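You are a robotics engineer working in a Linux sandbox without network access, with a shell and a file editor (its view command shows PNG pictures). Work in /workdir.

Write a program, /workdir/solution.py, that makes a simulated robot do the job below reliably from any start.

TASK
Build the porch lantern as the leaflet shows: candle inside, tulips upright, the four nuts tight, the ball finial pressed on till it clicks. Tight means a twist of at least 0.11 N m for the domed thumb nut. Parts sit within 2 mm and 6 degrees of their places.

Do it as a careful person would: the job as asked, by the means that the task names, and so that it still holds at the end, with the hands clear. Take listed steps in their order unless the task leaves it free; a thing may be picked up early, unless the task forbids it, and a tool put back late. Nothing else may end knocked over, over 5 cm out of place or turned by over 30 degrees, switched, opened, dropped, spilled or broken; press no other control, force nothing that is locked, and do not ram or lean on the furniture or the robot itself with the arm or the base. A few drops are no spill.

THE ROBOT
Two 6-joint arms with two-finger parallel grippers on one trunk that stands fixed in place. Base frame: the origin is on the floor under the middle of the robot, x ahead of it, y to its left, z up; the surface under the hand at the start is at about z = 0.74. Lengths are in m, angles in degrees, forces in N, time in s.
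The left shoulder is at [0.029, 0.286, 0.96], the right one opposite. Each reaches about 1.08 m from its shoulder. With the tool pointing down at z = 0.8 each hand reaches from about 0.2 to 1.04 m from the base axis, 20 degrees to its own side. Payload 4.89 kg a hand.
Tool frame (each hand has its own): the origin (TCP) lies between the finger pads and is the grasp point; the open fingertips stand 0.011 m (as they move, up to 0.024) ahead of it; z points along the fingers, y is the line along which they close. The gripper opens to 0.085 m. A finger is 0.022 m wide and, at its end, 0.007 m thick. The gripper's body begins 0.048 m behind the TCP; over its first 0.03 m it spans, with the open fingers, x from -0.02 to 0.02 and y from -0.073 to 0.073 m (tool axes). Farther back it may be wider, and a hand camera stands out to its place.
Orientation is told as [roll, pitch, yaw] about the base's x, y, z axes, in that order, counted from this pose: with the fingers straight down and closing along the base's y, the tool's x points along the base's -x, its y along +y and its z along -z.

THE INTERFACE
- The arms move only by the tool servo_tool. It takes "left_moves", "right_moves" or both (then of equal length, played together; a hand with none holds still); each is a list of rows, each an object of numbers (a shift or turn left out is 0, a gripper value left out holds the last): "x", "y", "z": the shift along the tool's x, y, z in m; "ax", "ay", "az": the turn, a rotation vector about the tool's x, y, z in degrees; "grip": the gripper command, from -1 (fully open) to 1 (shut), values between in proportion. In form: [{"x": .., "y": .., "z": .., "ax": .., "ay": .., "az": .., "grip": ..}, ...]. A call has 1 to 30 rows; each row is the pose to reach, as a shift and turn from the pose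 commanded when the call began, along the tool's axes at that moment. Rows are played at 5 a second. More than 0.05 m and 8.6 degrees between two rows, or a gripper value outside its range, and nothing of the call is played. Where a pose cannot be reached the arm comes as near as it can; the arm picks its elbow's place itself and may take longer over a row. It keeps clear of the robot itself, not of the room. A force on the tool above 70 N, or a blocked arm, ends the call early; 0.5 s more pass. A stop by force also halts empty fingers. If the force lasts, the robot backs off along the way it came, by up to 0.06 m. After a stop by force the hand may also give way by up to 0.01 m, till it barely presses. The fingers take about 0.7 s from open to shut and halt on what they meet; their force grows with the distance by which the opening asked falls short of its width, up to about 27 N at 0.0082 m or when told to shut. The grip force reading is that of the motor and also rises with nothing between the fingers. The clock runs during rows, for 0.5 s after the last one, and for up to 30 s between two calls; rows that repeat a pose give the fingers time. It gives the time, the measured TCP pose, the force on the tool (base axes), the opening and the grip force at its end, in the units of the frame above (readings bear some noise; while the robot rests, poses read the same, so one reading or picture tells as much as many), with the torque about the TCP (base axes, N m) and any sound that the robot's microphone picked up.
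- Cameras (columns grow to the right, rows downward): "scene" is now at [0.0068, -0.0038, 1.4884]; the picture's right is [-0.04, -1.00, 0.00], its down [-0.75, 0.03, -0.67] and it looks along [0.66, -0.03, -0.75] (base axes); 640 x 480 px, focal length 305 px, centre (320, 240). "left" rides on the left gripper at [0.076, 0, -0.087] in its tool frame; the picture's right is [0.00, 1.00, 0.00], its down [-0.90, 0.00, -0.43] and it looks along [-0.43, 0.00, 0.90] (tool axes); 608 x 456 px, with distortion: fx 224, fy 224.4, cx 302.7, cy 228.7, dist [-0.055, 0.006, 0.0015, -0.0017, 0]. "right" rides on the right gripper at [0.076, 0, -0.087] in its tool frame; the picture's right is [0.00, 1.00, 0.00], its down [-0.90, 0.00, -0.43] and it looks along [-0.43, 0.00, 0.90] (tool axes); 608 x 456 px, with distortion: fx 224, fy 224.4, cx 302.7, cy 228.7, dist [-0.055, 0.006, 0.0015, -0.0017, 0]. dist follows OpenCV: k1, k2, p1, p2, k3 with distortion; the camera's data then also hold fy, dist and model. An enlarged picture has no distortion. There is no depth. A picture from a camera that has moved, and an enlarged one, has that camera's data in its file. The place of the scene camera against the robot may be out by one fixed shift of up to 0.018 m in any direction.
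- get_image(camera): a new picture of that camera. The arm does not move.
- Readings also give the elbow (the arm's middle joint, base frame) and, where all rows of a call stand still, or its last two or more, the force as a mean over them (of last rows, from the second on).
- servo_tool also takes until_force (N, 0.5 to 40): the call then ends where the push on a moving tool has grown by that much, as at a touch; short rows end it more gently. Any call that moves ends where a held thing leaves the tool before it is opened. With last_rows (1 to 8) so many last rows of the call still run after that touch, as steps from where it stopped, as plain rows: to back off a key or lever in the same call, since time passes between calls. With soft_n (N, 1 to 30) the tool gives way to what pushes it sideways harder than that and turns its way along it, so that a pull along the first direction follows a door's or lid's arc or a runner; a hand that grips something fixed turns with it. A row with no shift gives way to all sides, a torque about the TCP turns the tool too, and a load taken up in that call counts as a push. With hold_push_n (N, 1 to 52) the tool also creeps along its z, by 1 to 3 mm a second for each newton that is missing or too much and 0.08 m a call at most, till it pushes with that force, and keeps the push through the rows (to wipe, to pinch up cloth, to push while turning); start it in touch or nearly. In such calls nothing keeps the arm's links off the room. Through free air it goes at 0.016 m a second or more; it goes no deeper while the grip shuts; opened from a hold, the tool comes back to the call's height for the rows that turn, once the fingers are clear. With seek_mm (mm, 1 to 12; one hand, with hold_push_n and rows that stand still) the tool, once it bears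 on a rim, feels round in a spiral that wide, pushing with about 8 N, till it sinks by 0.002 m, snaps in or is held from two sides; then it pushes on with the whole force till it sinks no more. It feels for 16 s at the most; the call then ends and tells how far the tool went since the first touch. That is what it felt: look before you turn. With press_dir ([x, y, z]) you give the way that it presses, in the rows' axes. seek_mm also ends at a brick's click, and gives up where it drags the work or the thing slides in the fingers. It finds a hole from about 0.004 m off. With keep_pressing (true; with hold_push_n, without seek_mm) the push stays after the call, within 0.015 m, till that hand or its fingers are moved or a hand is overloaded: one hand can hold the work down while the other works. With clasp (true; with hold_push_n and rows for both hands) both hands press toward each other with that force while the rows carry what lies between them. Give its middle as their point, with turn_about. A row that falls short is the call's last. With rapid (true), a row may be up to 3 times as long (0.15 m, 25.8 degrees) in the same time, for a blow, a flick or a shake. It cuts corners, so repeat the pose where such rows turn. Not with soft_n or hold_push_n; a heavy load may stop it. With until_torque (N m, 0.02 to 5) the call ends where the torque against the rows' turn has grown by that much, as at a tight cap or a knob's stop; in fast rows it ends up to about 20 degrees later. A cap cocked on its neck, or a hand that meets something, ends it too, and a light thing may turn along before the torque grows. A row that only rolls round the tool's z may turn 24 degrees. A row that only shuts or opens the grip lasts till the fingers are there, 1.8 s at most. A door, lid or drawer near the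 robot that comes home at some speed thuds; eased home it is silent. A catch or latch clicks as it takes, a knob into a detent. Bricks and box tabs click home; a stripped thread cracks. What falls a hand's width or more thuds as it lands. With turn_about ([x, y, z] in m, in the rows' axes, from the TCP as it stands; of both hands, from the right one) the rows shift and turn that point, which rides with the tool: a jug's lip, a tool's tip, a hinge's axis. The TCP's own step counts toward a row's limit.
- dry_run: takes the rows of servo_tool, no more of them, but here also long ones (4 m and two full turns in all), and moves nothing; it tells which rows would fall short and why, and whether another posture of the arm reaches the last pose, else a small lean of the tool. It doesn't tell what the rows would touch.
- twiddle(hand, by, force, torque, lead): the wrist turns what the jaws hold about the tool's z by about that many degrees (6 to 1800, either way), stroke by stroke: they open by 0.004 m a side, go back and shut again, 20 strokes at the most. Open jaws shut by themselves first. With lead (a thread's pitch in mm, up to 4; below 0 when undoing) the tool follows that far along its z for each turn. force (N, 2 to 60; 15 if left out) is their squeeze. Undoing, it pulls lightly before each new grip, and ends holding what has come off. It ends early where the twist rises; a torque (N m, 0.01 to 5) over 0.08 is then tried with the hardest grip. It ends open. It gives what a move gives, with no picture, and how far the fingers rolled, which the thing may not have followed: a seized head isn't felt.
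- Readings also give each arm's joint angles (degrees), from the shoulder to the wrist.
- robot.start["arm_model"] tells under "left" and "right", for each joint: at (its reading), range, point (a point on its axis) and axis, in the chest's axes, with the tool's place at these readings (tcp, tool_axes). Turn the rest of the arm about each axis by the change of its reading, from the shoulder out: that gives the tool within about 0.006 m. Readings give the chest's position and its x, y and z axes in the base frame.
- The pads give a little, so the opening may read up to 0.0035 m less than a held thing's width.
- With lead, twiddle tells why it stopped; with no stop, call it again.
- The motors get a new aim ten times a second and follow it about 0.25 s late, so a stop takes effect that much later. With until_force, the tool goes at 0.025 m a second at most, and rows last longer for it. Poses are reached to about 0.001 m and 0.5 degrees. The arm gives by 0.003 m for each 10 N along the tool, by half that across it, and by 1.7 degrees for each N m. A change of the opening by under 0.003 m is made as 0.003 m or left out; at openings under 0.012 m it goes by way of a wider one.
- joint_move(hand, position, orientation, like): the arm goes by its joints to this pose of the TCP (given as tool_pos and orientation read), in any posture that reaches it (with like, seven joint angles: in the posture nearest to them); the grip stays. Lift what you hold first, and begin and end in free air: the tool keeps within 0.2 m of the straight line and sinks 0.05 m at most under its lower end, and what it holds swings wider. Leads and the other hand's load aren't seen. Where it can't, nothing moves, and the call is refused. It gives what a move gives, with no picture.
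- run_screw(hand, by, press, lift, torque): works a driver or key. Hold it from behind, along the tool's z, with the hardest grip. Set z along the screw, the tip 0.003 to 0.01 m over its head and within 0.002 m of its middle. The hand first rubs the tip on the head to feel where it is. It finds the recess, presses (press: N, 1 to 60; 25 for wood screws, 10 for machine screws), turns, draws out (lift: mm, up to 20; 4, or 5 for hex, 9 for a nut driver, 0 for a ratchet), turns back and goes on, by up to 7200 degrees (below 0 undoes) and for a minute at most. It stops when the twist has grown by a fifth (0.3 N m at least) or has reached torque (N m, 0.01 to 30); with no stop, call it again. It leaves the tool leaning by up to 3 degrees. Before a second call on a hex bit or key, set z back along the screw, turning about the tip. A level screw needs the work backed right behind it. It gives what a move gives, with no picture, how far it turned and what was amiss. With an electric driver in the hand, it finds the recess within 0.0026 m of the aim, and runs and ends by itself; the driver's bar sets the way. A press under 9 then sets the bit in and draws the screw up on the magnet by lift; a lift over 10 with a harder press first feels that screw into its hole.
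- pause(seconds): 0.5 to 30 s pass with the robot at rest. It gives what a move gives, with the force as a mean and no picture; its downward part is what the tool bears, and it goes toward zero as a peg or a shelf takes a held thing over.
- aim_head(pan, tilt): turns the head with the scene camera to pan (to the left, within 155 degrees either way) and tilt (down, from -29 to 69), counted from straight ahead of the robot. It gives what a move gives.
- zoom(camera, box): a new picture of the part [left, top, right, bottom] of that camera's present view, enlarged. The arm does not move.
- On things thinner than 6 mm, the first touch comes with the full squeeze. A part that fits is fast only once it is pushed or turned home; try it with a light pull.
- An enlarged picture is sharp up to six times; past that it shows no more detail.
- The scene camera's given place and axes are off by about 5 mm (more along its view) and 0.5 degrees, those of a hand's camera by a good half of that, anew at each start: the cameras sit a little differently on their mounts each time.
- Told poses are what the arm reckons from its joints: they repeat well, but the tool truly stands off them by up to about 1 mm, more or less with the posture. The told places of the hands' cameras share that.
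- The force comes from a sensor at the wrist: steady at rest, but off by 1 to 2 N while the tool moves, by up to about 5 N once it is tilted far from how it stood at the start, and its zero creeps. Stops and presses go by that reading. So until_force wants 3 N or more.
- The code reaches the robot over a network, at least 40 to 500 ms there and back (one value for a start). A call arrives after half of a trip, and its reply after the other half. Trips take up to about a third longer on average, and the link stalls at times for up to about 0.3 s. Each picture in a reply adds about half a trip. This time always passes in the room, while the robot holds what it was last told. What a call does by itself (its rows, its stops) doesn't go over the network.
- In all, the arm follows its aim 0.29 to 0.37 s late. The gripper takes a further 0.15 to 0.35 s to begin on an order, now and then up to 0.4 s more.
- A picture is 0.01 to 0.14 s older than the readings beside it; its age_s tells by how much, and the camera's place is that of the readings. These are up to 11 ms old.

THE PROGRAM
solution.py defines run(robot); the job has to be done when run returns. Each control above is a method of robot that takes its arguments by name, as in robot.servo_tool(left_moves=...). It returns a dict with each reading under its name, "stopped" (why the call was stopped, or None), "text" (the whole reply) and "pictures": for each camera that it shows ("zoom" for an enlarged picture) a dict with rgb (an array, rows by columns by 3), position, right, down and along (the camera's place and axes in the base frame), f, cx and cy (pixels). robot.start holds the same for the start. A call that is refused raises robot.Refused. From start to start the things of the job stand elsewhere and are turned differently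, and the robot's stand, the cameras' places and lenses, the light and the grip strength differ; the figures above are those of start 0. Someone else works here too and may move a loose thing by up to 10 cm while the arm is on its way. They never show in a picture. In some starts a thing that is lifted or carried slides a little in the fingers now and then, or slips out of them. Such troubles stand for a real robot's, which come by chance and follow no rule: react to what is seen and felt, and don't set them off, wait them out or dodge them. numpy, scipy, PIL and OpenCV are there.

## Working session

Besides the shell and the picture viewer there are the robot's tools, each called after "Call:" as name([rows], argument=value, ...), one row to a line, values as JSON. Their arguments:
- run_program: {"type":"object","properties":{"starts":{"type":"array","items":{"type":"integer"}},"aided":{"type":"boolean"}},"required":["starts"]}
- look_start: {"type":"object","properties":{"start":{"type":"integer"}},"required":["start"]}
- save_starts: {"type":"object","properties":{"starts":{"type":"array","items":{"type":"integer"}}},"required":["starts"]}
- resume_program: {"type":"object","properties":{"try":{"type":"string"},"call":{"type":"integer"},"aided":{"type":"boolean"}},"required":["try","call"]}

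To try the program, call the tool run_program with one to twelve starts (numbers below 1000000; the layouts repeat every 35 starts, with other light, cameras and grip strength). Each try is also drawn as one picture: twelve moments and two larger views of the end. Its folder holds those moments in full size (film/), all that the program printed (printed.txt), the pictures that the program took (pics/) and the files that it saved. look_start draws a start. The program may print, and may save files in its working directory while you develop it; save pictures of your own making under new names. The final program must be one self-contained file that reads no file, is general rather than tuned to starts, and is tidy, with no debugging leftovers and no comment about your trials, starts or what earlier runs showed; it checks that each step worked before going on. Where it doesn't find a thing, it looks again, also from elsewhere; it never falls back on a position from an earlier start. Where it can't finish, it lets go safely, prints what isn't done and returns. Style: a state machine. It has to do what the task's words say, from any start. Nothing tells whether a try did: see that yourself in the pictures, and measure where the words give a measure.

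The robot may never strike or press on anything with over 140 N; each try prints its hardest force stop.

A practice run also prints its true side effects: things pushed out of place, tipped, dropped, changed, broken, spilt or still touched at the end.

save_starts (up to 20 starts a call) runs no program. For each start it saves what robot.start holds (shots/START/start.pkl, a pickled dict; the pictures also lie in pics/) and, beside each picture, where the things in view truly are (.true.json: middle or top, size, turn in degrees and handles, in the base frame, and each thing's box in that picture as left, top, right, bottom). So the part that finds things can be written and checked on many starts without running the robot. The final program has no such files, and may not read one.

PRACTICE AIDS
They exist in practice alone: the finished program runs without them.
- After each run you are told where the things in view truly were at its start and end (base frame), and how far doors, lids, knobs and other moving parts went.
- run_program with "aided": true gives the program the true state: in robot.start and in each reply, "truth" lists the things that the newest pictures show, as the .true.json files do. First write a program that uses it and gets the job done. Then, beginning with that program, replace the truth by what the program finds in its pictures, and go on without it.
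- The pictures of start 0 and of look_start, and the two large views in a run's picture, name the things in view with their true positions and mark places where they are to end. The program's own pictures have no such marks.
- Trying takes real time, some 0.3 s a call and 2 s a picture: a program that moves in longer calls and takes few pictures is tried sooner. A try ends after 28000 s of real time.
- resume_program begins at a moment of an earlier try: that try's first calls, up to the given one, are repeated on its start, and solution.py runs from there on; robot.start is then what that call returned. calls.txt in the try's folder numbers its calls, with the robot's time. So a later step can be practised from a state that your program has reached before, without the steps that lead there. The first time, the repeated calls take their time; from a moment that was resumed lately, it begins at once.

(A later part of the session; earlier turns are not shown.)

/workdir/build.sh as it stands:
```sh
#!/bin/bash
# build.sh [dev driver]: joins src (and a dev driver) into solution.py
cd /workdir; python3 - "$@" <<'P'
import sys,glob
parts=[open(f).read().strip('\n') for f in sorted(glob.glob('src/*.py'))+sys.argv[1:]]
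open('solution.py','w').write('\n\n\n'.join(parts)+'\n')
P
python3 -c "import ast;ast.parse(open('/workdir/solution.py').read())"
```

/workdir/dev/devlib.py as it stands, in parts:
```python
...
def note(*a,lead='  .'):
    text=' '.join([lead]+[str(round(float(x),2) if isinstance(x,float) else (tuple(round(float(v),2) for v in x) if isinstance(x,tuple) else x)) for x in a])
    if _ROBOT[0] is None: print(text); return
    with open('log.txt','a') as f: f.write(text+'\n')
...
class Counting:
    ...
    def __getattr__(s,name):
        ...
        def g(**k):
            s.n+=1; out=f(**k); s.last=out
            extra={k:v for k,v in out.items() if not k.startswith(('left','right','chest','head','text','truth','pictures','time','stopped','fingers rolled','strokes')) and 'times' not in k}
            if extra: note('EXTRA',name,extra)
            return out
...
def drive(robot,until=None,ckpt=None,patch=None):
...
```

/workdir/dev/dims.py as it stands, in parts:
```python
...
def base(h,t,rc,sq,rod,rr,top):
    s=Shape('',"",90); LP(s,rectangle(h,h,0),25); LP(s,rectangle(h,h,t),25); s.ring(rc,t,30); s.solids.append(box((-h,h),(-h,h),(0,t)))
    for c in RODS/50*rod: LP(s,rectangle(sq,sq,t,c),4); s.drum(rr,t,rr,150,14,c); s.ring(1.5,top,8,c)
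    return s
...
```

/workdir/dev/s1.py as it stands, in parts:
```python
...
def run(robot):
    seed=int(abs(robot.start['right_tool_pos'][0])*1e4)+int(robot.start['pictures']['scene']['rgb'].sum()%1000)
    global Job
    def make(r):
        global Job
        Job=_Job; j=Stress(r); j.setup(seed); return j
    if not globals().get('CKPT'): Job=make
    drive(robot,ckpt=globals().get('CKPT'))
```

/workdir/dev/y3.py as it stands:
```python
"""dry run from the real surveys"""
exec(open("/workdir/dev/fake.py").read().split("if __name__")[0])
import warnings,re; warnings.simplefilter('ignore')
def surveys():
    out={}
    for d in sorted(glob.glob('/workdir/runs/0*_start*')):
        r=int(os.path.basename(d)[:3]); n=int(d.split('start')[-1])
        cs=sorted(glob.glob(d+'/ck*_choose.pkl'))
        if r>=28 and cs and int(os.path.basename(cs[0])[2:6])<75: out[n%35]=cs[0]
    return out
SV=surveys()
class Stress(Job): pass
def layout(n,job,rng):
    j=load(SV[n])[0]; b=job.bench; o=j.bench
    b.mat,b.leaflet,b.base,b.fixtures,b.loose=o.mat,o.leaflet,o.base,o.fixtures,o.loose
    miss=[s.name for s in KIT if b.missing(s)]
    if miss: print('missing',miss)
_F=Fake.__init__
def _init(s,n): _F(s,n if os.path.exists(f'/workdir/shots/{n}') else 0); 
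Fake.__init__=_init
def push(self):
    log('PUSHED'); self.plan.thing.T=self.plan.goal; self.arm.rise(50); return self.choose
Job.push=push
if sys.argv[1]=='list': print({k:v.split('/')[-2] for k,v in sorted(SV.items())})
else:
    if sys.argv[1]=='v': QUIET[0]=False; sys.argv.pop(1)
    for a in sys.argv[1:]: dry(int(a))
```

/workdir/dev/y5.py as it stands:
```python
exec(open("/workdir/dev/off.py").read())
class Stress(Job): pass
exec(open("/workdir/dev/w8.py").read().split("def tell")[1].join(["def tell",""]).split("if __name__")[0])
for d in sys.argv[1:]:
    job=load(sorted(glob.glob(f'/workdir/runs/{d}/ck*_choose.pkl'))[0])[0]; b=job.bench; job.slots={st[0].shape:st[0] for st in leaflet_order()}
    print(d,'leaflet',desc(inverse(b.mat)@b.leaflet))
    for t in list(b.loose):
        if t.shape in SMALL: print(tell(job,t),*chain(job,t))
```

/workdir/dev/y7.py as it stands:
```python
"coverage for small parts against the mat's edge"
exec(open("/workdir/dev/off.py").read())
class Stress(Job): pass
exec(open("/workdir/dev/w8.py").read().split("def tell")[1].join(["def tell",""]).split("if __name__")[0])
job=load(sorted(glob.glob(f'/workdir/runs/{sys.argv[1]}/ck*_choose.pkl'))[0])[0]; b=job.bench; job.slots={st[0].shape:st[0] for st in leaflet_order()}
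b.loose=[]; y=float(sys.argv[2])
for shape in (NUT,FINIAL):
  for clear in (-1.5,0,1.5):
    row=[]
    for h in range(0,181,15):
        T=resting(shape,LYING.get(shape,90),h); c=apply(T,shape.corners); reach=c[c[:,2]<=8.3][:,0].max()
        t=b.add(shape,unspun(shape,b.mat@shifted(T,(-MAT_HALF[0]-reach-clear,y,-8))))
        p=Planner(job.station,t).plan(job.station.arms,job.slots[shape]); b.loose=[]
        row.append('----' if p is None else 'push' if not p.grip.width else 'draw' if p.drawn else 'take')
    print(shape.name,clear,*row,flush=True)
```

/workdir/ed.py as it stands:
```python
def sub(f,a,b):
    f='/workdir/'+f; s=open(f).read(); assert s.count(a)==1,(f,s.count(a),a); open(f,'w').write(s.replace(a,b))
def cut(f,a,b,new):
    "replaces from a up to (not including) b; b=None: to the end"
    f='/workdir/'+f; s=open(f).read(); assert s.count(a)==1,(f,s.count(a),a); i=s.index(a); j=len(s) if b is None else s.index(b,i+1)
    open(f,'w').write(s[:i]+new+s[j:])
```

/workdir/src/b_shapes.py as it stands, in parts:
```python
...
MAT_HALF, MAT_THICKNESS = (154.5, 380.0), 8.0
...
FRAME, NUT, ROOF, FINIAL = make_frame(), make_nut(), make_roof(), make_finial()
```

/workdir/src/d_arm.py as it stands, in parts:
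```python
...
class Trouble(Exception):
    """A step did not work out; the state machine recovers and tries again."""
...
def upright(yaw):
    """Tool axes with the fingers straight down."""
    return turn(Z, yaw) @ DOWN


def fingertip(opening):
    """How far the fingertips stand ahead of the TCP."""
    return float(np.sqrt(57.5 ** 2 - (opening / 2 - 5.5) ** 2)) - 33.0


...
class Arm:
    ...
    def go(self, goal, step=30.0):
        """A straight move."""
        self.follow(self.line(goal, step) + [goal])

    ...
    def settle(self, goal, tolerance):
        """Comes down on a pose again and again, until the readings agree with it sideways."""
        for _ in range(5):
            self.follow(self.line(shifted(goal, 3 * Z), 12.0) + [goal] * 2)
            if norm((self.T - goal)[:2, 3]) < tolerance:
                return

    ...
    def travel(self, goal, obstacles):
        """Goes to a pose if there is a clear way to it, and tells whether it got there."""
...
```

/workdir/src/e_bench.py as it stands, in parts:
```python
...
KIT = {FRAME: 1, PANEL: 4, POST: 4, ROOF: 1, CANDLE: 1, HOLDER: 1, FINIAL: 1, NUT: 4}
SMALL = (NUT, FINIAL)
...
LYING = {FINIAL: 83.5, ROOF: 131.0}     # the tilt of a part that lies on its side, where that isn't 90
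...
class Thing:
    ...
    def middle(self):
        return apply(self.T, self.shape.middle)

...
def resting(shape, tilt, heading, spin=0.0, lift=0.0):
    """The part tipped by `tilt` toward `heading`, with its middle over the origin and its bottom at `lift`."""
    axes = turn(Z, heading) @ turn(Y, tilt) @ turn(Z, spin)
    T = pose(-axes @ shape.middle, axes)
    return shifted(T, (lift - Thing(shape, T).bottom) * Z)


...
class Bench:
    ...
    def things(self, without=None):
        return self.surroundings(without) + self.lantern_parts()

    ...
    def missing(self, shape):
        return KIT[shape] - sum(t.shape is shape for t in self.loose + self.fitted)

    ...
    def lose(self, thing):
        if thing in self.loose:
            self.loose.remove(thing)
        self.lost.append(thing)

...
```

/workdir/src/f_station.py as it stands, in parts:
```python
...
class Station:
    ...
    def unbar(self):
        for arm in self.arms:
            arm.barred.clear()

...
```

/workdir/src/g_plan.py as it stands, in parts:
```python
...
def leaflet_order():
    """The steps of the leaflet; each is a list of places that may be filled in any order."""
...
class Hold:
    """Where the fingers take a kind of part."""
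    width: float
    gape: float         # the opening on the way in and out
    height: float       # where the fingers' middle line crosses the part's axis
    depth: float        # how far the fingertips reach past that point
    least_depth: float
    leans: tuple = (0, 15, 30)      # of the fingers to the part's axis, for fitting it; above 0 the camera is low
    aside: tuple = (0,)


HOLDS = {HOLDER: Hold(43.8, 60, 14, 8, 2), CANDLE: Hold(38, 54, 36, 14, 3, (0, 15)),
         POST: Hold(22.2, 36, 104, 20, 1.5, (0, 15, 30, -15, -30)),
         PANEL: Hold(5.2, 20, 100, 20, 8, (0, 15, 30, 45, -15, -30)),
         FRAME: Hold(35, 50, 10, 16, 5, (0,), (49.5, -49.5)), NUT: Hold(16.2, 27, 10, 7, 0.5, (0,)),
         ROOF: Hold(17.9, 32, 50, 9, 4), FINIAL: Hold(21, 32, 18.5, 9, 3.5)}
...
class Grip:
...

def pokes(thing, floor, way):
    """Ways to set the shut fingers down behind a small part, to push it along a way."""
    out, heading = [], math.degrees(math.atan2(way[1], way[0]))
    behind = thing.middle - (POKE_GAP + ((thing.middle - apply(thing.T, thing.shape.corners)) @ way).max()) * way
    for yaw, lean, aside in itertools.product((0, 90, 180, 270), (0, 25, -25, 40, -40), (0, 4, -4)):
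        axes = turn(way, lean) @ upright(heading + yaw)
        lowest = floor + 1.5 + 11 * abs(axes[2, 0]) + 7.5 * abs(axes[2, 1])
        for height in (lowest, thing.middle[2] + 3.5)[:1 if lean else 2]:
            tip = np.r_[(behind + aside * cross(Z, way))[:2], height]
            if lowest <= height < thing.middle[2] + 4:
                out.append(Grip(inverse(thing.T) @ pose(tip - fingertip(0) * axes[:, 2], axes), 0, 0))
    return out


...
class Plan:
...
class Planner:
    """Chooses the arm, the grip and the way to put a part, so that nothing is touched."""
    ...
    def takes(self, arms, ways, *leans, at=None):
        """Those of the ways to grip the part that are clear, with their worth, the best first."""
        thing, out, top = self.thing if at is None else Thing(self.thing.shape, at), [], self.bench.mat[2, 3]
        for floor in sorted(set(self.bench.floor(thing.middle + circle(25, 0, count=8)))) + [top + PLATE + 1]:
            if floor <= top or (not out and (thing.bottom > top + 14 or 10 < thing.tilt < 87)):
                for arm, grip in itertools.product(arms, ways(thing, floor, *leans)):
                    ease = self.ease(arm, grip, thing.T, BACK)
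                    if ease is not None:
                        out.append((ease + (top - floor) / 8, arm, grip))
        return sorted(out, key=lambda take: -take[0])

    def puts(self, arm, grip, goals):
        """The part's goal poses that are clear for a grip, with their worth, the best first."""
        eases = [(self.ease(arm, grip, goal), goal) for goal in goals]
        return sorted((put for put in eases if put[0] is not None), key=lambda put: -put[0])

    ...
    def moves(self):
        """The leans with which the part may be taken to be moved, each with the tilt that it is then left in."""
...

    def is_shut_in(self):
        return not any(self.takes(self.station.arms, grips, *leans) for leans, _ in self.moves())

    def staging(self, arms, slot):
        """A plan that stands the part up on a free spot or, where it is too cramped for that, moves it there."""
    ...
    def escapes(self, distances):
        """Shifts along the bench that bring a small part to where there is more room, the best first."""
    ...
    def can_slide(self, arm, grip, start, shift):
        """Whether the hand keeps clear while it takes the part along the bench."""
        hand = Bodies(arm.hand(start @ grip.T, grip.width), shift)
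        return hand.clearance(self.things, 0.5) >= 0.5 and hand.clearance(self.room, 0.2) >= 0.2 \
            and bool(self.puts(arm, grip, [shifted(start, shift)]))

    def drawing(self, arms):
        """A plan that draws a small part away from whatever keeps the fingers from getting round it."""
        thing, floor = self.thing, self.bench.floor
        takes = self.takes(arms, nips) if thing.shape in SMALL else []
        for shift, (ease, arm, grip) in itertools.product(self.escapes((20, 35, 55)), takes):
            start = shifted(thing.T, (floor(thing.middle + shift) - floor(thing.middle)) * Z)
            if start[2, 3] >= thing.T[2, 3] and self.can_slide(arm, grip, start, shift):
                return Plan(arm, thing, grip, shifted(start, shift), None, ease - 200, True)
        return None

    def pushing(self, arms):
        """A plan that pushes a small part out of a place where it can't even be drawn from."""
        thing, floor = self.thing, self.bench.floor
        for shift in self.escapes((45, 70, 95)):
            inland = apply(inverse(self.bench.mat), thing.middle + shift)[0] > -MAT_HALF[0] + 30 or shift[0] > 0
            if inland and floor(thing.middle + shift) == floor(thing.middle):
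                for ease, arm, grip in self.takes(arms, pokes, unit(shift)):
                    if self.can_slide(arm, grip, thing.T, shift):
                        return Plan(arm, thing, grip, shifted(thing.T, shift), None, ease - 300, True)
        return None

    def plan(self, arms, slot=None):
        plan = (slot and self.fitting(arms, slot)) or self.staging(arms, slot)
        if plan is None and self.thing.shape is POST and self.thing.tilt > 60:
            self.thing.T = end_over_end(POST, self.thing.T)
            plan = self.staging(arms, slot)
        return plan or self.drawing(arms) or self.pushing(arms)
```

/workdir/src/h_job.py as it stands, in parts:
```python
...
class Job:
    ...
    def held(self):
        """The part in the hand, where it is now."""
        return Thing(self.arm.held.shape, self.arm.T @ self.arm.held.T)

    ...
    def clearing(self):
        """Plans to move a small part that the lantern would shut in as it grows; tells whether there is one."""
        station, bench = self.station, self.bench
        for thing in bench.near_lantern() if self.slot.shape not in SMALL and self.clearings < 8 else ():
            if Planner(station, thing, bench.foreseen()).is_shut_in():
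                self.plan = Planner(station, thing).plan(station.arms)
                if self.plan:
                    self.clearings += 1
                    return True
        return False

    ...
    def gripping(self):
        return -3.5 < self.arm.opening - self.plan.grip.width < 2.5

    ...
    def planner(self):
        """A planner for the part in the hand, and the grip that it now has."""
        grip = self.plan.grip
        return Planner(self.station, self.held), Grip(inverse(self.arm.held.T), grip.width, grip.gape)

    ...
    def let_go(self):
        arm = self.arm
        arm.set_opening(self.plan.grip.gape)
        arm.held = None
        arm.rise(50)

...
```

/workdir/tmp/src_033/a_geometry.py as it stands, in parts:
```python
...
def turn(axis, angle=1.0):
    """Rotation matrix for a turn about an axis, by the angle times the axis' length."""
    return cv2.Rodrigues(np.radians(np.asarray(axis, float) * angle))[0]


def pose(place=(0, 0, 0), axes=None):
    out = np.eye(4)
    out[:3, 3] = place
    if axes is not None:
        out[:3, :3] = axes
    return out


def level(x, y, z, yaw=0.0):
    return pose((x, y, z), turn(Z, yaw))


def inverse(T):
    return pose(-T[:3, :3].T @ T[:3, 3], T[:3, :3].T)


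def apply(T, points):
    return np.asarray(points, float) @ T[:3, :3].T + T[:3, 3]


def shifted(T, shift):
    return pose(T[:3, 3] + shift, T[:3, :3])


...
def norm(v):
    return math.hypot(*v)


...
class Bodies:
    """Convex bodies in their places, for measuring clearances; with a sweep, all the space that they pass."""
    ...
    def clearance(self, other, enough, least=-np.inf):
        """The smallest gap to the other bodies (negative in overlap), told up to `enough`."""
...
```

```bash
cd /workdir; python3 - <<'E'
from ed import *
f='src/g_plan.py'
sub(f,'''    gape: float


def grips(''','''    gape: float
    give: float = 0.0   # how much narrower the part may get by turning between the fingers


def grips(''')
sub(f,'''def pokes(thing''','''def squeezes(thing, floor):
    """Ways to shut the upright fingers on a small part however it lies, so that it turns square to them."""
    out, corners = [], apply(thing.T, thing.shape.corners) - thing.middle
    for yaw, aside in itertools.product(range(0, 360, 10) if floor + 5 < thing.middle[2] else (), (0, 3, -3, 6, -6)):
        axes = upright(yaw)
        low, high = np.sort(corners @ axes[:, 1])[[0, -1]]
        tip, width = np.r_[(thing.middle + axes @ (aside, (low + high) / 2, 0))[:2], floor + 1.3], high - low
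        T = pose(tip - fingertip(width) * axes[:, 2], axes)
        out.append(Grip(inverse(thing.T) @ T, width, width + 9, max(width - HOLDS[thing.shape].width, 0)))
    return out


def pokes(thing''')
sub(f,'''out.append((ease + (top - floor) / 8, arm, grip))''','''out.append((ease + (top - floor) / 8 - grip.give, arm, grip))''')
cut(f,'''    def drawing(self, arms):''','''    def pushing(self, arms):''','''    def clears_edge(self, arm, grip, margin):
        """Whether the fingers keep a margin to the mat's edge as they come down beside it."""
        hand = Bodies(arm.hand(shifted(self.thing.T @ grip.T, margin * Z), grip.gape))
        return hand.clearance(self.room, margin) >= margin

    def drawing(self, arms):
        """A plan that draws a small part away from whatever keeps the fingers from getting round it."""
        thing, floor = self.thing, self.bench.floor
        for margin, ways in itertools.product((1.5, 0) if thing.shape in SMALL else (), (nips, squeezes)):
            takes = [take for take in self.takes(arms, ways) if self.clears_edge(*take[1:], margin)]
            for shift, (ease, arm, grip) in itertools.product(self.escapes((20, 35, 55)), takes[:24]):
                start = shifted(thing.T, (floor(thing.middle + shift) - floor(thing.middle)) * Z)
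                if start[2, 3] >= thing.T[2, 3] and self.can_slide(arm, grip, start, shift):
                    return Plan(arm, thing, grip, shifted(start, shift), None, ease - 200, True)
        return None

''')
sub('src/h_job.py','''return -3.5 < self.arm.opening - self.plan.grip.width < 2.5''','''return -3.5 - self.plan.grip.give < self.arm.opening - self.plan.grip.width < 2.5''')
E
cat ed.py; grep -n "def pushing" -B3 src/g_plan.py; cd dev; sed -i "s/'draw' if p.drawn else 'take'/('draw' if p.grip.gape-p.grip.width>10 else 'sq%02.0f'%p.grip.give) if p.drawn else 'take'/" y7.py; (OMP_NUM_THREADS=1 python3 y7.py 036_start56 -82 > /tmp/a.txt &); time OMP_NUM_THREADS=1 python3 y7.py 035_start60 250; sleep 10; cat /tmp/a.txt
```

```text
def sub(f,a,b):
    f='/workdir/'+f; s=open(f).read(); assert s.count(a)==1,(f,s.count(a),a); open(f,'w').write(s.replace(a,b))
def cut(f,a,b,new):
    "replaces from a up to (not including) b; b=None: to the end"
    f='/workdir/'+f; s=open(f).read(); assert s.count(a)==1,(f,s.count(a),a); i=s.index(a); j=len(s) if b is None else s.index(b,i+1)
    open(f,'w').write(s[:i]+new+s[j:])
283-                    return Plan(arm, thing, grip, shifted(start, shift), None, ease - 200, True)
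284-        return None
285-
286:    def pushing(self, arms):
nut -1.5 draw ---- ---- ---- ---- ---- draw ---- ---- ---- ---- draw draw
nut 0 draw draw ---- ---- ---- ---- draw draw ---- ---- ---- draw draw
nut 1.5 take draw ---- ---- ---- draw draw draw ---- ---- ---- draw draw
finial -1.5 draw draw draw draw draw draw draw draw draw draw draw take take
finial 0 draw draw draw draw draw draw draw draw draw draw draw take take
finial 1.5 draw draw draw draw draw draw take draw draw draw draw take take
nut -1.5 take take sq05 sq07 sq07 sq06 take sq06 sq07 sq06 take take take
nut 0 take take sq05 sq07 sq07 sq06 take sq06 sq06 sq06 take take take
nut 1.5 take take sq04 sq06 sq06 sq05 take take sq06 sq05 take take take
finial -1.5 take draw draw draw draw take take draw draw draw take take take
finial 0 take draw draw draw draw take take draw draw draw take take take
finial 1.5 take draw draw draw draw take take take draw take take take take
real	0m12.638s
user	0m12.492s
sys	0m0.044s
```

```bash
cd /workdir; python3 - <<'E'
from ed import *
f='src/g_plan.py'
cut(f,'''def squeezes(thing''','''def pokes(thing''','''def squeezes(thing, floor):
    """Ways to shut the fingers on a small part however it lies, so that it turns square to them."""
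    out, corners = [], apply(thing.T, thing.shape.corners) - thing.middle
    for yaw, lean, aside in itertools.product(range(0, 360, 10), (0, 20, -20), (0, 3.5, -3.5, 7, -7)):
        axes = upright(yaw) @ turn(Y, lean)
        low, high = np.sort(corners @ axes[:, 1])[[0, -1]]
        middle, width = thing.middle + axes @ (aside, (low + high) / 2, 0), high - low
        depth = (middle[2] - floor - 1.3 - 11 * abs(axes[2, 0])) / -axes[2, 2]
        if depth > 2.5:
            T = pose(middle + (depth - fingertip(width)) * axes[:, 2], axes)
            out.append(Grip(inverse(thing.T) @ T, width, width + 9, max(width - HOLDS[thing.shape].width, 0)))
    return out


''')
E
cd dev;  (OMP_NUM_THREADS=1 python3 y7.py 036_start56 -82 > /tmp/a.txt &); time OMP_NUM_THREADS=1 python3 y7.py 035_start60 250; sleep 10; cat /tmp/a.txt; OMP_NUM_THREADS=1 python3 y5.py 036_start56;  OMP_NUM_THREADS=1 python3 w8.py 037; OMP_NUM_THREADS=1 python3 w8.py 036
```

```text
nut -1.5 draw sq03 sq05 sq07 sq07 sq06 draw sq06 sq06 sq06 sq04 draw draw
nut 0 draw draw sq04 sq06 sq06 sq06 draw sq05 sq06 sq05 sq02 draw draw
nut 1.5 take draw sq04 sq06 sq06 sq05 draw draw sq06 sq05 sq02 draw draw
finial -1.5 draw draw draw draw draw draw draw draw draw draw draw take take
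finial 0 draw draw draw draw draw draw draw draw draw draw draw take take
finial 1.5 draw draw draw draw draw draw take draw draw draw draw take take
nut -1.5 take take sq05 sq07 sq07 sq06 take sq06 sq06 sq06 take take take
nut 0 take take sq04 sq06 sq06 sq06 take sq05 sq06 sq05 take take take
nut 1.5 take take sq04 sq06 sq06 sq05 take take sq06 sq05 take take take
finial -1.5 take draw draw draw draw take take draw draw draw take take take
finial 0 take draw draw draw draw take take draw draw draw take take take
finial 1.5 take draw draw draw draw take take take draw take take take take
036_start56 leaflet [192.68   7.71  -8.     0.    -0.     2.72]
finial at [430. -49.] mat[-113.   -2.   10.] rel[-204.   15.] tilt 83 head 140 [(60, 'base'), (60, 'candle')] tilt0 fit
nut at [ 378. -129.] mat[-163.  -83.    0.] rel[-255.  -66.] tilt 90 head -77 [(60, 'base'), (60, 'candle')] draw tilt90 tilt0 fit
nut at [513. 285.] mat[-31. 332.   8.] rel[-120.  348.] tilt 90 head -71 [(31, 'frame'), (37, 'rest')] tilt90 tilt0 fit
nut at [582. 156.] mat[ 39. 204.   8.] rel[-51. 219.] tilt 90 head -151 [(12, 'frame'), (18, 'post')] draw draw draw draw draw draw draw
nut at [666.  52.] mat[123. 101.   8.] rel[ 33. 115.] tilt 90 head 149 [(23, 'post'), (33, 'peg')] draw draw draw draw draw draw draw
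57:709 nut at [ 547. -214.] mat[ -48. -174.    8.] rel[  -7. -164.] tilt 90 head 14 [(1, 'rack'), (8, 'nut')] NONE
63:498 nut at [645. 383.] mat[146. 307.   8.] rel[106. 307.] tilt 90 head -121 [(1, 'rest'), (60, 'base')] draw tilt90 tilt0 fit
47:486 finial at [473.   4.] mat[-71. -76.  14.] rel[  3. -84.] tilt 0 head -71 [(6, 'base'), (21, 'panel')] push fit
47:915 nut at [467.  11.] mat[-77. -69.  10.] rel[ -3. -76.] tilt 0 head -175 [(1, 'base'), (16, 'panel')] push tilt0 fit
50:760 finial at [537. -15.] mat[  43. -125.   10.] rel[ 29. -99.] tilt 84 head -113 [(0, 'rack'), (1, 'rack')] NONE
53:680 nut at [602. -99.] mat[  57. -209.    8.] rel[ -12. -220.] tilt 90 head -50 [(0, 'rack'), (16, 'rack')] draw tilt0 fit
53:703 finial at [572.  26.] mat[ 27. -83.  10.] rel[-41. -94.] tilt 84 head 61 [(3, 'base'), (11, 'post')] draw tilt84 tilt0 fit
55:423 finial at [779. -38.] mat[141. -45.  10.] rel[101. -46.] tilt 83 head -109 [(23, 'base'), (30, 'post')] draw draw tilt0 fit
55:604 nut at [ 611. -107.] mat[ -27. -115.   10.] rel[ -66. -116.] tilt 0 head 148 [(1, 'rack'), (28, 'rack')] draw fit
55:734 nut at [ 676. -109.] mat[  39. -116.    8.] rel[  -1. -117.] tilt 90 head -121 [(0, 'rack'), (8, 'rack')] NONE
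55:901 roof at [802. -39.] mat[164. -46.  33.] rel[124. -47.] tilt 32 head -6 [(12, 'base'), (16, 'post')] NONE
55:994 nut at [592. -24.] mat[-46. -31.   8.] rel[-86. -32.] tilt 90 head 144 [(5, 'base'), (14, 'post')] push tilt0 fit
56:497 finial at [638.  48.] mat[95. 96. 14.] rel[  5. 112.] tilt 0 head -36 [(10, 'nut'), (14, 'peg')] draw fit
real	0m14.283s
user	0m14.110s
sys	0m0.048s
```

```bash
cd /workdir; python3 - <<'E'
from ed import *
f='src/g_plan.py'
sub(f,'''    def is_shut_in(self):
        return not any(self.takes(self.station.arms, grips, *leans) for leans, _ in self.moves())
''','''    def is_shut_in(self, at=None):
        return not any(self.takes(self.station.arms, grips, *leans, at=at) for leans, _ in self.moves())
''')
cut(f,'''    def drawing(self, arms):''','''    def pushing(self, arms):''','''    def draws(self, arms):
        """Plans that draw a small part along the bench or up onto the mat, one for each way, the safest first."""
        thing, floor = self.thing, self.bench.floor
        shifts = dict(enumerate(self.escapes((20, 35, 55))))
        for margin, ways in itertools.product((1.5, 0) if shifts else (), (nips, squeezes)):
            takes = [take for take in self.takes(arms, ways) if self.clears_edge(*take[1:], margin)]
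            for (k, shift), (ease, arm, grip) in itertools.product(list(shifts.items()), takes[:24]):
                start = shifted(thing.T, (floor(thing.middle + shift) - floor(thing.middle)) * Z)
                if k in shifts and start[2, 3] >= thing.T[2, 3] and self.can_slide(arm, grip, start, shift):
                    yield Plan(arm, thing, grip, shifted(start, shifts.pop(k)), None, ease - 200, True)

    def freeing(self, arms):
        """A plan that draws a small part to where the fingers can get round it."""
        return next((plan for plan in self.draws(arms) if not self.is_shut_in(plan.goal)), None)

''')
sub(f,'''        return plan or self.drawing(arms) or self.pushing(arms)''','''        return plan or self.freeing(arms) or next(self.draws(arms), None) or self.pushing(arms)''')
sub('src/h_job.py','''                self.plan = Planner(station, thing).plan(station.arms)
''','''                planner = Planner(station, thing)
                self.plan = planner.staging(station.arms, None) or planner.freeing(station.arms)
''')
E
cd dev; (OMP_NUM_THREADS=1 python3 y3.py 21 14 2 25 > /tmp/a.txt &);  time OMP_NUM_THREADS=1 python3 y5.py 036_start56;  OMP_NUM_THREADS=1 python3 w8.py 037; time OMP_NUM_THREADS=1 python3 w8.py 036; sleep 60; cat /tmp/a.txt
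```

```text
036_start56 leaflet [192.68   7.71  -8.     0.    -0.     2.72]
finial at [430. -49.] mat[-113.   -2.   10.] rel[-204.   15.] tilt 83 head 140 [(60, 'base'), (60, 'candle')] tilt0 fit
nut at [ 378. -129.] mat[-163.  -83.    0.] rel[-255.  -66.] tilt 90 head -77 [(60, 'base'), (60, 'candle')] draw tilt90 tilt0 fit
nut at [513. 285.] mat[-31. 332.   8.] rel[-120.  348.] tilt 90 head -71 [(31, 'frame'), (37, 'rest')] tilt90 tilt0 fit
nut at [582. 156.] mat[ 39. 204.   8.] rel[-51. 219.] tilt 90 head -151 [(12, 'frame'), (18, 'post')] draw draw tilt0 fit
nut at [666.  52.] mat[123. 101.   8.] rel[ 33. 115.] tilt 90 head 149 [(23, 'post'), (33, 'peg')] draw tilt90 tilt0 fit
57:709 nut at [ 547. -214.] mat[ -48. -174.    8.] rel[  -7. -164.] tilt 90 head 14 [(1, 'rack'), (8, 'nut')] NONE
63:498 nut at [645. 383.] mat[146. 307.   8.] rel[106. 307.] tilt 90 head -121 [(1, 'rest'), (60, 'base')] draw tilt90 tilt0 fit
47:486 finial at [473.   4.] mat[-71. -76.  14.] rel[  3. -84.] tilt 0 head -71 [(6, 'base'), (21, 'panel')] push fit
47:915 nut at [467.  11.] mat[-77. -69.  10.] rel[ -3. -76.] tilt 0 head -175 [(1, 'base'), (16, 'panel')] push tilt0 fit
50:760 finial at [537. -15.] mat[  43. -125.   10.] rel[ 29. -99.] tilt 84 head -113 [(0, 'rack'), (1, 'rack')] NONE
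53:680 nut at [602. -99.] mat[  57. -209.    8.] rel[ -12. -220.] tilt 90 head -50 [(0, 'rack'), (16, 'rack')] draw tilt0 fit
53:703 finial at [572.  26.] mat[ 27. -83.  10.] rel[-41. -94.] tilt 84 head 61 [(3, 'base'), (11, 'post')] draw tilt84 tilt0 fit
55:423 finial at [779. -38.] mat[141. -45.  10.] rel[101. -46.] tilt 83 head -109 [(23, 'base'), (30, 'post')] draw draw tilt0 fit
55:604 nut at [ 611. -107.] mat[ -27. -115.   10.] rel[ -66. -116.] tilt 0 head 148 [(1, 'rack'), (28, 'rack')] draw fit
55:734 nut at [ 676. -109.] mat[  39. -116.    8.] rel[  -1. -117.] tilt 90 head -121 [(0, 'rack'), (8, 'rack')] NONE
55:901 roof at [802. -39.] mat[164. -46.  33.] rel[124. -47.] tilt 32 head -6 [(12, 'base'), (16, 'post')] NONE
55:994 nut at [592. -24.] mat[-46. -31.   8.] rel[-86. -32.] tilt 90 head 144 [(5, 'base'), (14, 'post')] push tilt0 fit
56:497 finial at [638.  48.] mat[95. 96. 14.] rel[  5. 112.] tilt 0 head -36 [(10, 'nut'), (14, 'peg')] draw fit
21 | 0 | base | [633. -63.  -1.] | rows | 3844 | grasps | 24 | 38s |  [457] leave holder left | # the lantern is built
14 | 0 | base | [427. -18.  80.] | rows | 4122 | grasps | 25 | 37s |  [481] leave holder left | # the lantern is built
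real	0m8.066s
user	0m7.963s
sys	0m0.040s

real	0m26.087s
user	0m25.734s
sys	0m0.052s
```

```bash
cd /workdir; cat > dev/s2.py <<'E'
"stress: lays a nut or the finial askew against the mat's edge, and fetches it back"
LIMIT=1300
def log(text): note(text,lead='#')
_plan=Planner.plan
MODE=[None]
def plan(self,arms,slot=None):
    if MODE[0] is None: return _plan(self,arms,slot)
    for ease,arm,grip in self.takes(arms,grips,90,-90)[:6]:
        for G in MODE[0]:
            if self.puts(arm,grip,[G]): return Plan(arm,self.thing,grip,G,None,0)
Planner.plan=plan
class Stress(Job):
    def setup(s,seed): s.rng=np.random.default_rng(seed); s.spot=None; s.n=0; s.slots={st[0].shape:st[0] for st in leaflet_order()}; s.tag=''; s.shape=NUT
    def goals(s,shape):
        b=s.bench; out=[]
        for _ in range(60):
            side=s.rng.choice([0,0,0,90,180,270]); h=s.rng.uniform(25,65)+90*s.rng.integers(4)
            T=resting(shape,LYING.get(shape,90),h); reach=apply(T,shape.corners)[:,0].max()
            hx,hy=MAT_HALF if side%180==0 else MAT_HALF[::-1]
            G=b.mat@level(0,0,0,side)@shifted(T,(-hx-reach-0.8,s.rng.uniform(-hy+30,hy-30),-0.5))
            if Bodies([(shape.solids,G)]).clearance(Bodies(b.things()),50)>=50 and norm(G[:3,3]-b.base[:3,3])<420: out.append(G)
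        return out
    def choose(s):
        b=s.bench; s.plan=None
        if s.station.readings['time']>LIMIT: return s.finish
        if s.spot is not None:
            if s.setbacks>5 or s.hunts>=1:
                print('FAIL',s.tag,s.station.arms[0].robot.n); s.spot=None; b.lost=[]; KIT[s.shape]-=b.missing(s.shape); s.setbacks=s.hunts=0; return s.choose
            if b.lost or b.missing(s.shape)>s.miss: return s.hunt
            thing=min((t for t in b.loose if t.shape is s.shape),key=lambda t:norm(t.middle-s.spot)); s.spot=thing.middle; MODE[0]=None
            s.plan=Planner(s.station,thing).plan(s.station.arms,None)
            if s.plan is None: s.station.unbar(); b.lose(thing); s.setbacks+=2; raise Trouble('no way')
            if s.plan.drawn:
                s.tag+=' %s%.0f@%.0f/%.0f'%('push' if not s.plan.grip.width else 'nip' if s.plan.grip.gape-s.plan.grip.width>10 else 'sq',s.plan.grip.give,(np.abs(apply(inverse(b.mat),thing.middle)[:2])-MAT_HALF).max(),thing.heading); return s.locate
            if '@' in s.tag: print('ok',s.tag,s.setbacks,s.station.arms[0].robot.n)
            else: print('-',end=' ')
            s.spot=None; s.setbacks=s.hunts=0; s.station.unbar()
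        s.n+=1; things=[t for t in b.loose if t.shape in SMALL and t.tilt>45]; s.rng.shuffle(things)
        for thing in things:
            MODE[0]=s.goals(thing.shape); s.plan=Planner(s.station,thing).plan(s.station.arms); s.shape=thing.shape; s.slot=s.slots[s.shape]
            if s.plan: s.tag=thing.shape.name; s.miss=b.missing(s.shape); return s.locate
        return s.finish
    def set_down(s):
        if MODE[0] is None: return Job.set_down(s)
        arm,G=s.arm,s.plan.goal; above=lambda h:shifted(G,h*Z)@inverse(arm.held.T); shape=arm.held.shape
        s.station.travel(arm,above(25)); arm.go(above(6),8); arm.settle(above(0),0.5); s.let_go()
        s.spot=apply(G,shape.middle); s.bench.lose(Thing(shape,G)); return s.hunt
    def leave(s):
        s.spot=apply(s.plan.goal,s.arm.held.shape.middle); return Job.leave(s)
    def report(s): pass
_Job=Job
def run(robot):
    seed=int(abs(robot.start['right_tool_pos'][0])*1e4)+int(robot.start['pictures']['scene']['rgb'].sum()%1000)
    global Job
    def make(r):
        global Job
        Job=_Job; j=Stress(r); j.setup(seed); return j
    Job=make
    drive(robot)
E
./build.sh dev/devlib.py dev/s2.py; cat /tmp/a.txt
```

```text
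21 | 0 | base | [633. -63.  -1.] | rows | 3844 | grasps | 24 | 38s |  [457] leave holder left | # the lantern is built
14 | 0 | base | [427. -18.  80.] | rows | 4122 | grasps | 25 | 37s |  [481] leave holder left | # the lantern is built
2 | 0 | base | [388. -53.  71.] | rows | 4105 | grasps | 25 | 36s | # the lantern is built
```

Call:
run_program(starts=[91,84,72,88,75,97], aided=true)

```text
start 91: the program ran to its end; ended at 254 s after 94 calls; force stops 0; side effects: none; picture: runs/038_start91/film.png
truly, at the start (base frame, m): lantern base middle [0.634, -0.063, 0.828], turned 88.0 degrees; candle holder middle [0.476, -0.401, 0.758], turned -159.0 degrees; battery candle middle [0.41, -0.241, 0.78], turned 180.0 degrees; grooved corner post middle [0.544, 0.072, 0.809], turned -90.0 degrees; tulip panel middle [0.517, -0.208, 0.807], turned -90.0 degrees; grooved corner post middle [0.624, 0.072, 0.809], turned -90.0 degrees; tulip panel middle [0.562, -0.208, 0.807], turned -90.0 degrees; grooved corner post middle [0.544, 0.132, 0.809], turned 0.0 degrees; tulip panel middle [0.607, -0.208, 0.807], turned -90.0 degrees; grooved corner post middle [0.624, 0.132, 0.809], turned 0.0 degrees; tulip panel middle [0.651, -0.209, 0.807], turned -90.0 degrees; lantern top frame middle [0.62, 0.247, 0.766], turned -90.0 degrees; lantern roof middle [0.668, -0.377, 0.78], turned 64.0 degrees; domed thumb nut middle [0.513, 0.285, 0.756], turned 20.0 degrees; domed thumb nut middle [0.667, 0.052, 0.756], turned 63.0 degrees; domed thumb nut middle [0.378, -0.128, 0.747], turned -170.0 degrees
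truly, at the end (base frame, m): lantern base middle [0.634, -0.063, 0.828], turned 88.0 degrees; candle holder middle [0.476, -0.401, 0.758], turned -159.0 degrees; battery candle middle [0.41, -0.241, 0.78], turned 180.0 degrees; grooved corner post middle [0.544, 0.072, 0.809], turned -90.0 degrees; tulip panel middle [0.517, -0.208, 0.807], turned -90.0 degrees; grooved corner post middle [0.624, 0.072, 0.809], turned -90.0 degrees; tulip panel middle [0.562, -0.208, 0.807], turned -90.0 degrees; grooved corner post middle [0.544, 0.132, 0.809], turned 0.0 degrees; tulip panel middle [0.607, -0.208, 0.807], turned -90.0 degrees; grooved corner post middle [0.624, 0.132, 0.809], turned 0.0 degrees; tulip panel middle [0.651, -0.209, 0.807], turned -90.0 degrees; lantern top frame middle [0.62, 0.247, 0.766], turned -90.0 degrees; lantern roof middle [0.668, -0.377, 0.78], turned 64.0 degrees; domed thumb nut middle [0.378, 0.083, 0.747], turned 155.0 degrees; domed thumb nut middle [0.667, 0.052, 0.756], turned 63.0 degrees; domed thumb nut middle [0.378, -0.128, 0.747], turned -170.0 degrees
- -

start 84: the program ran to its end; ended at 475 s after 176 calls; force stops 0; side effects: none; picture: runs/038_start84/film.png
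truly, at the start (base frame, m): lantern base middle [0.427, -0.018, 0.828], turned -100.0 degrees; candle holder middle [0.501, -0.364, 0.758], turned 162.0 degrees; battery candle middle [0.563, -0.266, 0.78], turned 10.0 degrees; grooved corner post middle [0.488, 0.112, 0.809], turned -89.0 degrees; tulip panel middle [0.467, -0.168, 0.807], turned -89.0 degrees; grooved corner post middle [0.568, 0.113, 0.809], turned -89.0 degrees; tulip panel middle [0.512, -0.168, 0.807], turned -89.0 degrees; grooved corner post middle [0.487, 0.172, 0.809], turned 1.0 degrees; tulip panel middle [0.557, -0.167, 0.807], turned -89.0 degrees; grooved corner post middle [0.567, 0.173, 0.809], turned 1.0 degrees; tulip panel middle [0.602, -0.166, 0.807], turned -89.0 degrees; lantern top frame middle [0.56, 0.288, 0.766], turned -89.0 degrees; lantern roof middle [0.389, -0.323, 0.78], turned -126.0 degrees; domed thumb nut middle [0.335, 0.152, 0.756], turned -120.0 degrees; domed thumb nut middle [0.463, 0.286, 0.756], turned -44.0 degrees; domed thumb nut middle [0.653, 0.254, 0.748], turned -148.0 degrees
truly, at the end (base frame, m): lantern base middle [0.427, -0.018, 0.828], turned -100.0 degrees; candle holder middle [0.501, -0.364, 0.758], turned 162.0 degrees; battery candle middle [0.563, -0.266, 0.78], turned 10.0 degrees; grooved corner post middle [0.488, 0.112, 0.809], turned -89.0 degrees; tulip panel middle [0.467, -0.168, 0.807], turned -89.0 degrees; grooved corner post middle [0.568, 0.113, 0.809], turned -89.0 degrees; tulip panel middle [0.512, -0.168, 0.807], turned -89.0 degrees; grooved corner post middle [0.487, 0.172, 0.809], turned 1.0 degrees; tulip panel middle [0.557, -0.167, 0.807], turned -89.0 degrees; grooved corner post middle [0.567, 0.173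, 0.809], turned 1.0 degrees; tulip panel middle [0.602, -0.166, 0.807], turned -89.0 degrees; lantern top frame middle [0.56, 0.288, 0.766], turned -89.0 degrees; lantern roof middle [0.389, -0.323, 0.78], turned -126.0 degrees; domed thumb nut middle [0.415, -0.223, 0.756], turned -109.0 degrees; domed thumb nut middle [0.385, 0.383, 0.747], turned -29.0 degrees; domed thumb nut middle [0.653, 0.254, 0.748], turned -148.0 degrees
ok nut sq3@15/-149 0.5 84
- - ok nut sq4@13/139 0.5 169

start 72: the program ran to its end; ended at 489 s after 170 calls; force stops 0; side effects: none; picture: runs/038_start72/film.png
truly, at the start (base frame, m): lantern base middle [0.388, -0.053, 0.828], turned -19.0 degrees; candle holder middle [0.399, -0.377, 0.758], turned 57.0 degrees; battery candle middle [0.289, -0.242, 0.78], turned 161.0 degrees; grooved corner post middle [0.444, 0.078, 0.809], turned -90.0 degrees; tulip panel middle [0.417, -0.202, 0.807], turned -90.0 degrees; grooved corner post middle [0.524, 0.077, 0.809], turned -90.0 degrees; tulip panel middle [0.462, -0.202, 0.807], turned -90.0 degrees; grooved corner post middle [0.444, 0.138, 0.809], turned 0.0 degrees; tulip panel middle [0.507, -0.202, 0.807], turned -90.0 degrees; grooved corner post middle [0.524, 0.137, 0.809], turned 0.0 degrees; tulip panel middle [0.552, -0.203, 0.807], turned -90.0 degrees; lantern top frame middle [0.52, 0.252, 0.766], turned -90.0 degrees; lantern roof middle [0.581, -0.361, 0.78], turned -13.0 degrees; domed thumb nut middle [0.296, 0.272, 0.756], turned 41.0 degrees; domed thumb nut middle [0.389, 0.071, 0.756], turned -14.0 degrees; domed thumb nut middle [0.613, 0.214, 0.748], turned 153.0 degrees
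truly, at the end (base frame, m): lantern base middle [0.388, -0.053, 0.828], turned -19.0 degrees; candle holder middle [0.399, -0.377, 0.758], turned 57.0 degrees; battery candle middle [0.289, -0.242, 0.78], turned 161.0 degrees; grooved corner post middle [0.444, 0.078, 0.809], turned -90.0 degrees; tulip panel middle [0.417, -0.202, 0.807], turned -90.0 degrees; grooved corner post middle [0.524, 0.077, 0.809], turned -90.0 degrees; tulip panel middle [0.462, -0.202, 0.807], turned -90.0 degrees; grooved corner post middle [0.444, 0.138, 0.809], turned 0.0 degrees; tulip panel middle [0.507, -0.202, 0.807], turned -90.0 degrees; grooved corner post middle [0.524, 0.137, 0.809], turned 0.0 degrees; tulip panel middle [0.552, -0.203, 0.807], turned -90.0 degrees; lantern top frame middle [0.52, 0.252, 0.766], turned -90.0 degrees; lantern roof middle [0.581, -0.361, 0.78], turned -13.0 degrees; domed thumb nut middle [0.278, 0.233, 0.747], turned -119.0 degrees; domed thumb nut middle [0.389, 0.071, 0.756], turned -14.0 degrees; domed thumb nut middle [0.613, 0.214, 0.748], turned 153.0 degrees
- ok nut sq7@12/146 0.5 109
ok nut sq5@13/35 0.5 145
-

start 88: the program ran to its end; ended at 768 s after 292 calls; force stops 0; side effects: none; picture: runs/038_start88/film.png
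truly, at the start (base frame, m): lantern base middle [0.614, 0.121, 0.828], turned -78.0 degrees; candle holder middle [0.468, -0.177, 0.758], turned -108.0 degrees; battery candle middle [0.398, -0.121, 0.78], turned 102.0 degrees; grooved corner post middle [0.545, 0.23, 0.809], turned -90.0 degrees; tulip panel middle [0.52, -0.05, 0.807], turned -90.0 degrees; grooved corner post middle [0.625, 0.23, 0.809], turned -90.0 degrees; tulip panel middle [0.565, -0.05, 0.807], turned -90.0 degrees; grooved corner post middle [0.545, 0.29, 0.809], turned 0.0 degrees; tulip panel middle [0.61, -0.05, 0.807], turned -90.0 degrees; grooved corner post middle [0.625, 0.29, 0.809], turned 0.0 degrees; tulip panel middle [0.655, -0.05, 0.807], turned -90.0 degrees; lantern top frame middle [0.62, 0.405, 0.766], turned -90.0 degrees; lantern roof middle [0.572, -0.282, 0.779], turned -173.0 degrees; domed thumb nut middle [0.38, 0.286, 0.748], turned 85.0 degrees; domed thumb nut middle [0.453, 0.405, 0.756], turned -100.0 degrees; domed thumb nut middle [0.404, 0.412, 0.756], turned -113.0 degrees
truly, at the end (base frame, m): lantern base middle [0.614, 0.121, 0.828], turned -78.0 degrees; candle holder middle [0.468, -0.177, 0.758], turned -109.0 degrees; battery candle middle [0.398, -0.121, 0.78], turned 102.0 degrees; grooved corner post middle [0.545, 0.23, 0.809], turned -90.0 degrees; tulip panel middle [0.52, -0.05, 0.807], turned -90.0 degrees; grooved corner post middle [0.625, 0.23, 0.809], turned -90.0 degrees; tulip panel middle [0.565, -0.05, 0.807], turned -90.0 degrees; grooved corner post middle [0.545, 0.29, 0.809], turned 0.0 degrees; tulip panel middle [0.61, -0.05, 0.807], turned -90.0 degrees; grooved corner post middle [0.625, 0.29, 0.809], turned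 0.0 degrees; tulip panel middle [0.655, -0.05, 0.807], turned -90.0 degrees; lantern top frame middle [0.62, 0.405, 0.766], turned -90.0 degrees; lantern roof middle [0.572, -0.282, 0.778], turned -173.0 degrees; domed thumb nut middle [0.38, 0.286, 0.748], turned 85.0 degrees; domed thumb nut middle [0.457, 0.101, 0.756], turned -81.0 degrees; domed thumb nut middle [0.378, -0.026, 0.747], turned -27.0 degrees
- ok nut sq5@11/-36 0.5 105
- - ok nut sq6@9/-69 0.5 180
ok nut sq4@11/-122 0.5 213
ok nut sq7@11/55 0.5 249
ok nut sq4@17/132 0.5 284

start 75: the program ran to its end; ended at 631 s after 241 calls; force stops 0; side effects: none; picture: runs/038_start75/film.png
truly, at the start (base frame, m): lantern base middle [0.775, 0.046, 0.828], turned -76.0 degrees; candle holder middle [0.716, -0.329, 0.758], turned -20.0 degrees; battery candle middle [0.54, -0.221, 0.78], turned -30.0 degrees; grooved corner post middle [0.698, 0.17, 0.809], turned -91.0 degrees; tulip panel middle [0.67, -0.11, 0.807], turned -91.0 degrees; grooved corner post middle [0.778, 0.169, 0.809], turned -91.0 degrees; tulip panel middle [0.715, -0.111, 0.807], turned -91.0 degrees; grooved corner post middle [0.699, 0.23, 0.809], turned -1.0 degrees; tulip panel middle [0.76, -0.111, 0.807], turned -91.0 degrees; grooved corner post middle [0.779, 0.229, 0.809], turned -1.0 degrees; tulip panel middle [0.805, -0.112, 0.807], turned -91.0 degrees; lantern top frame middle [0.776, 0.344, 0.766], turned -91.0 degrees; lantern roof middle [0.783, -0.247, 0.78], turned -91.0 degrees; domed thumb nut middle [0.576, 0.318, 0.756], turned -45.0 degrees; domed thumb nut middle [0.64, 0.144, 0.756], turned -51.0 degrees; domed thumb nut middle [0.683, 0.353, 0.756], turned 129.0 degrees
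truly, at the end (base frame, m): lantern base middle [0.775, 0.046, 0.828], turned -76.0 degrees; candle holder middle [0.716, -0.329, 0.758], turned -20.0 degrees; battery candle middle [0.54, -0.221, 0.78], turned -30.0 degrees; grooved corner post middle [0.698, 0.17, 0.809], turned -91.0 degrees; tulip panel middle [0.67, -0.11, 0.807], turned -91.0 degrees; grooved corner post middle [0.778, 0.169, 0.809], turned -91.0 degrees; tulip panel middle [0.715, -0.111, 0.807], turned -91.0 degrees; grooved corner post middle [0.699, 0.23, 0.809], turned -1.0 degrees; tulip panel middle [0.76, -0.111, 0.807], turned -91.0 degrees; grooved corner post middle [0.779, 0.229, 0.809], turned -1.0 degrees; tulip panel middle [0.805, -0.112, 0.807], turned -91.0 degrees; lantern top frame middle [0.776, 0.344, 0.766], turned -91.0 degrees; lantern roof middle [0.783, -0.247, 0.78], turned -91.0 degrees; domed thumb nut middle [0.532, 0.14, 0.747], turned -36.0 degrees; domed thumb nut middle [0.64, 0.144, 0.756], turned -51.0 degrees; domed thumb nut middle [0.531, 0.358, 0.747], turned 110.0 degrees
ok finial nip0@15/122 0.5 86
ok nut sq7@13/-55 0.5 121
ok nut sq5@16/-47 0.5 160
- - ok finial nip0@15/130 0.5 239

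start 97: the program ran to its end; ended at 737 s after 277 calls; force stops 0; side effects: none; picture: runs/038_start97/film.png
truly, at the start (base frame, m): lantern base middle [0.519, 0.105, 0.828], turned -157.0 degrees; candle holder middle [0.389, -0.18, 0.758], turned 123.0 degrees; battery candle middle [0.315, -0.065, 0.78], turned -81.0 degrees; grooved corner post middle [0.453, 0.238, 0.809], turned -90.0 degrees; tulip panel middle [0.428, -0.042, 0.807], turned -90.0 degrees; grooved corner post middle [0.533, 0.238, 0.809], turned -90.0 degrees; tulip panel middle [0.473, -0.042, 0.807], turned -90.0 degrees; grooved corner post middle [0.453, 0.298, 0.809], turned 0.0 degrees; tulip panel middle [0.518, -0.042, 0.807], turned -90.0 degrees; grooved corner post middle [0.533, 0.298, 0.809], turned 0.0 degrees; tulip panel middle [0.563, -0.042, 0.807], turned -90.0 degrees; lantern top frame middle [0.528, 0.413, 0.766], turned -90.0 degrees; lantern roof middle [0.616, -0.243, 0.779], turned -24.0 degrees; domed thumb nut middle [0.421, 0.236, 0.756], turned -94.0 degrees; domed thumb nut middle [0.414, 0.386, 0.756], turned -54.0 degrees; domed thumb nut middle [0.332, 0.171, 0.756], turned 129.0 degrees
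truly, at the end (base frame, m): lantern base middle [0.519, 0.105, 0.828], turned -157.0 degrees; candle holder middle [0.389, -0.18, 0.758], turned 123.0 degrees; battery candle middle [0.315, -0.065, 0.78], turned -81.0 degrees; grooved corner post middle [0.453, 0.238, 0.809], turned -90.0 degrees; tulip panel middle [0.428, -0.042, 0.807], turned -90.0 degrees; grooved corner post middle [0.533, 0.238, 0.809], turned -90.0 degrees; tulip panel middle [0.473, -0.042, 0.807], turned -90.0 degrees; grooved corner post middle [0.453, 0.298, 0.809], turned 0.0 degrees; tulip panel middle [0.518, -0.042, 0.807], turned -90.0 degrees; grooved corner post middle [0.533, 0.298, 0.809], turned 0.0 degrees; tulip panel middle [0.563, -0.042, 0.807], turned -90.0 degrees; lantern top frame middle [0.528, 0.413, 0.766], turned -90.0 degrees; lantern roof middle [0.616, -0.243, 0.779], turned -24.0 degrees; domed thumb nut middle [0.421, 0.236, 0.756], turned -94.0 degrees; domed thumb nut middle [0.278, 0.034, 0.747], turned -69.0 degrees; domed thumb nut middle [0.285, -0.201, 0.747], turned 145.0 degrees
ok finial nip0@18/59 0.5 87
ok nut sq2@13/149 0.5 130
ok finial nip0@17/153 nip0@18/152 1.5 177
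FAIL nut 220
ok nut sq5@14/-130 0.5 254
-
```

```bash
cd /workdir/runs/038_start97; awk '/\[19[0-9] /,/\[22[1-9] /' log.txt | grep -v "verify" | cut -c1-170 | head -50; grep -h -A1 "^#" log.txt | head -20; grep -h "plan stage" -A5 ../038_*/log.txt | grep -B3 -A2 "grasp [0-9]" | grep "grasp [0-9]" | awk '{print $3,$4,$5}' | tr '\n' ';'
```

```text
 [193 t=511 k32] hunt nut left
 [199 t=529 k32] choose nut left
 [199 t=529 k32] hunt nut 
  . lantern [-0.65  0.17  0.01 -0.    0.    0.07] 0.88 0.96 1035
  . found a nut [ 285.4 -201.4  748.5] tilt 87.95 merit 0.81
 [220 t=574 k48] choose nut 
 [220 t=574 k48] choose nut 
 [220 t=574 k48] locate nut left
  . measure nut [ 422.52  391.31  756.65 -180.     90.     35.18] 0.9 1.0 79
 [222 t=588 k49] approach nut left
# grasp: the fingers met something on the way to the finial
  . 
30.5 20.3 21;30.8 14.7 16.2;30.8 15.0 22.03;30.7 14.7 16.2;30.4 14.7 20.72;30.8 14.7 16.2;42.9 20.5 21;42.6 30.0 28.64;42.7 14.7 16.2;42.5 20.0 22.05;42.8 14.7 16.2;43.1 14.7 16.2;43.0 14.7 16.2;42.7 14.7 16.2;42.3 20.5 21;42.9 20.5 21;40.4 14.7 16.2;39.7 14.7 18.82;40.7 14.7 16.2;39.8 14.7 16.2;39.7 14.7 16.2;39.9 14.7 20.42;33.0 20.3 21;33.8 14.8 16.2;33.4 14.8 20.71;34.2 14.8 16.2;34.1 14.8 16.2;33.6 14.8 16.2;33.9 20.7 22.02;33.8 14.8 16.2;34.2 14.8 20.51;34.2 14.8 16.2;33.6 22.8 22.79;34.0 14.8 16.2;34.1 14.8 20.1;30.6 14.8 16.2;30.9 20.3 21;26.1 20.4 21;25.9 30.0 28.64;25.5 14.7 16.2;25.5 14.7 16.2;25.8 20.4 21;25.5 20.4 21;25.4 14.7 16.2;26.5 14.7 16.2;26.1 14.7 21.22;26.0 20.4 21;
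```

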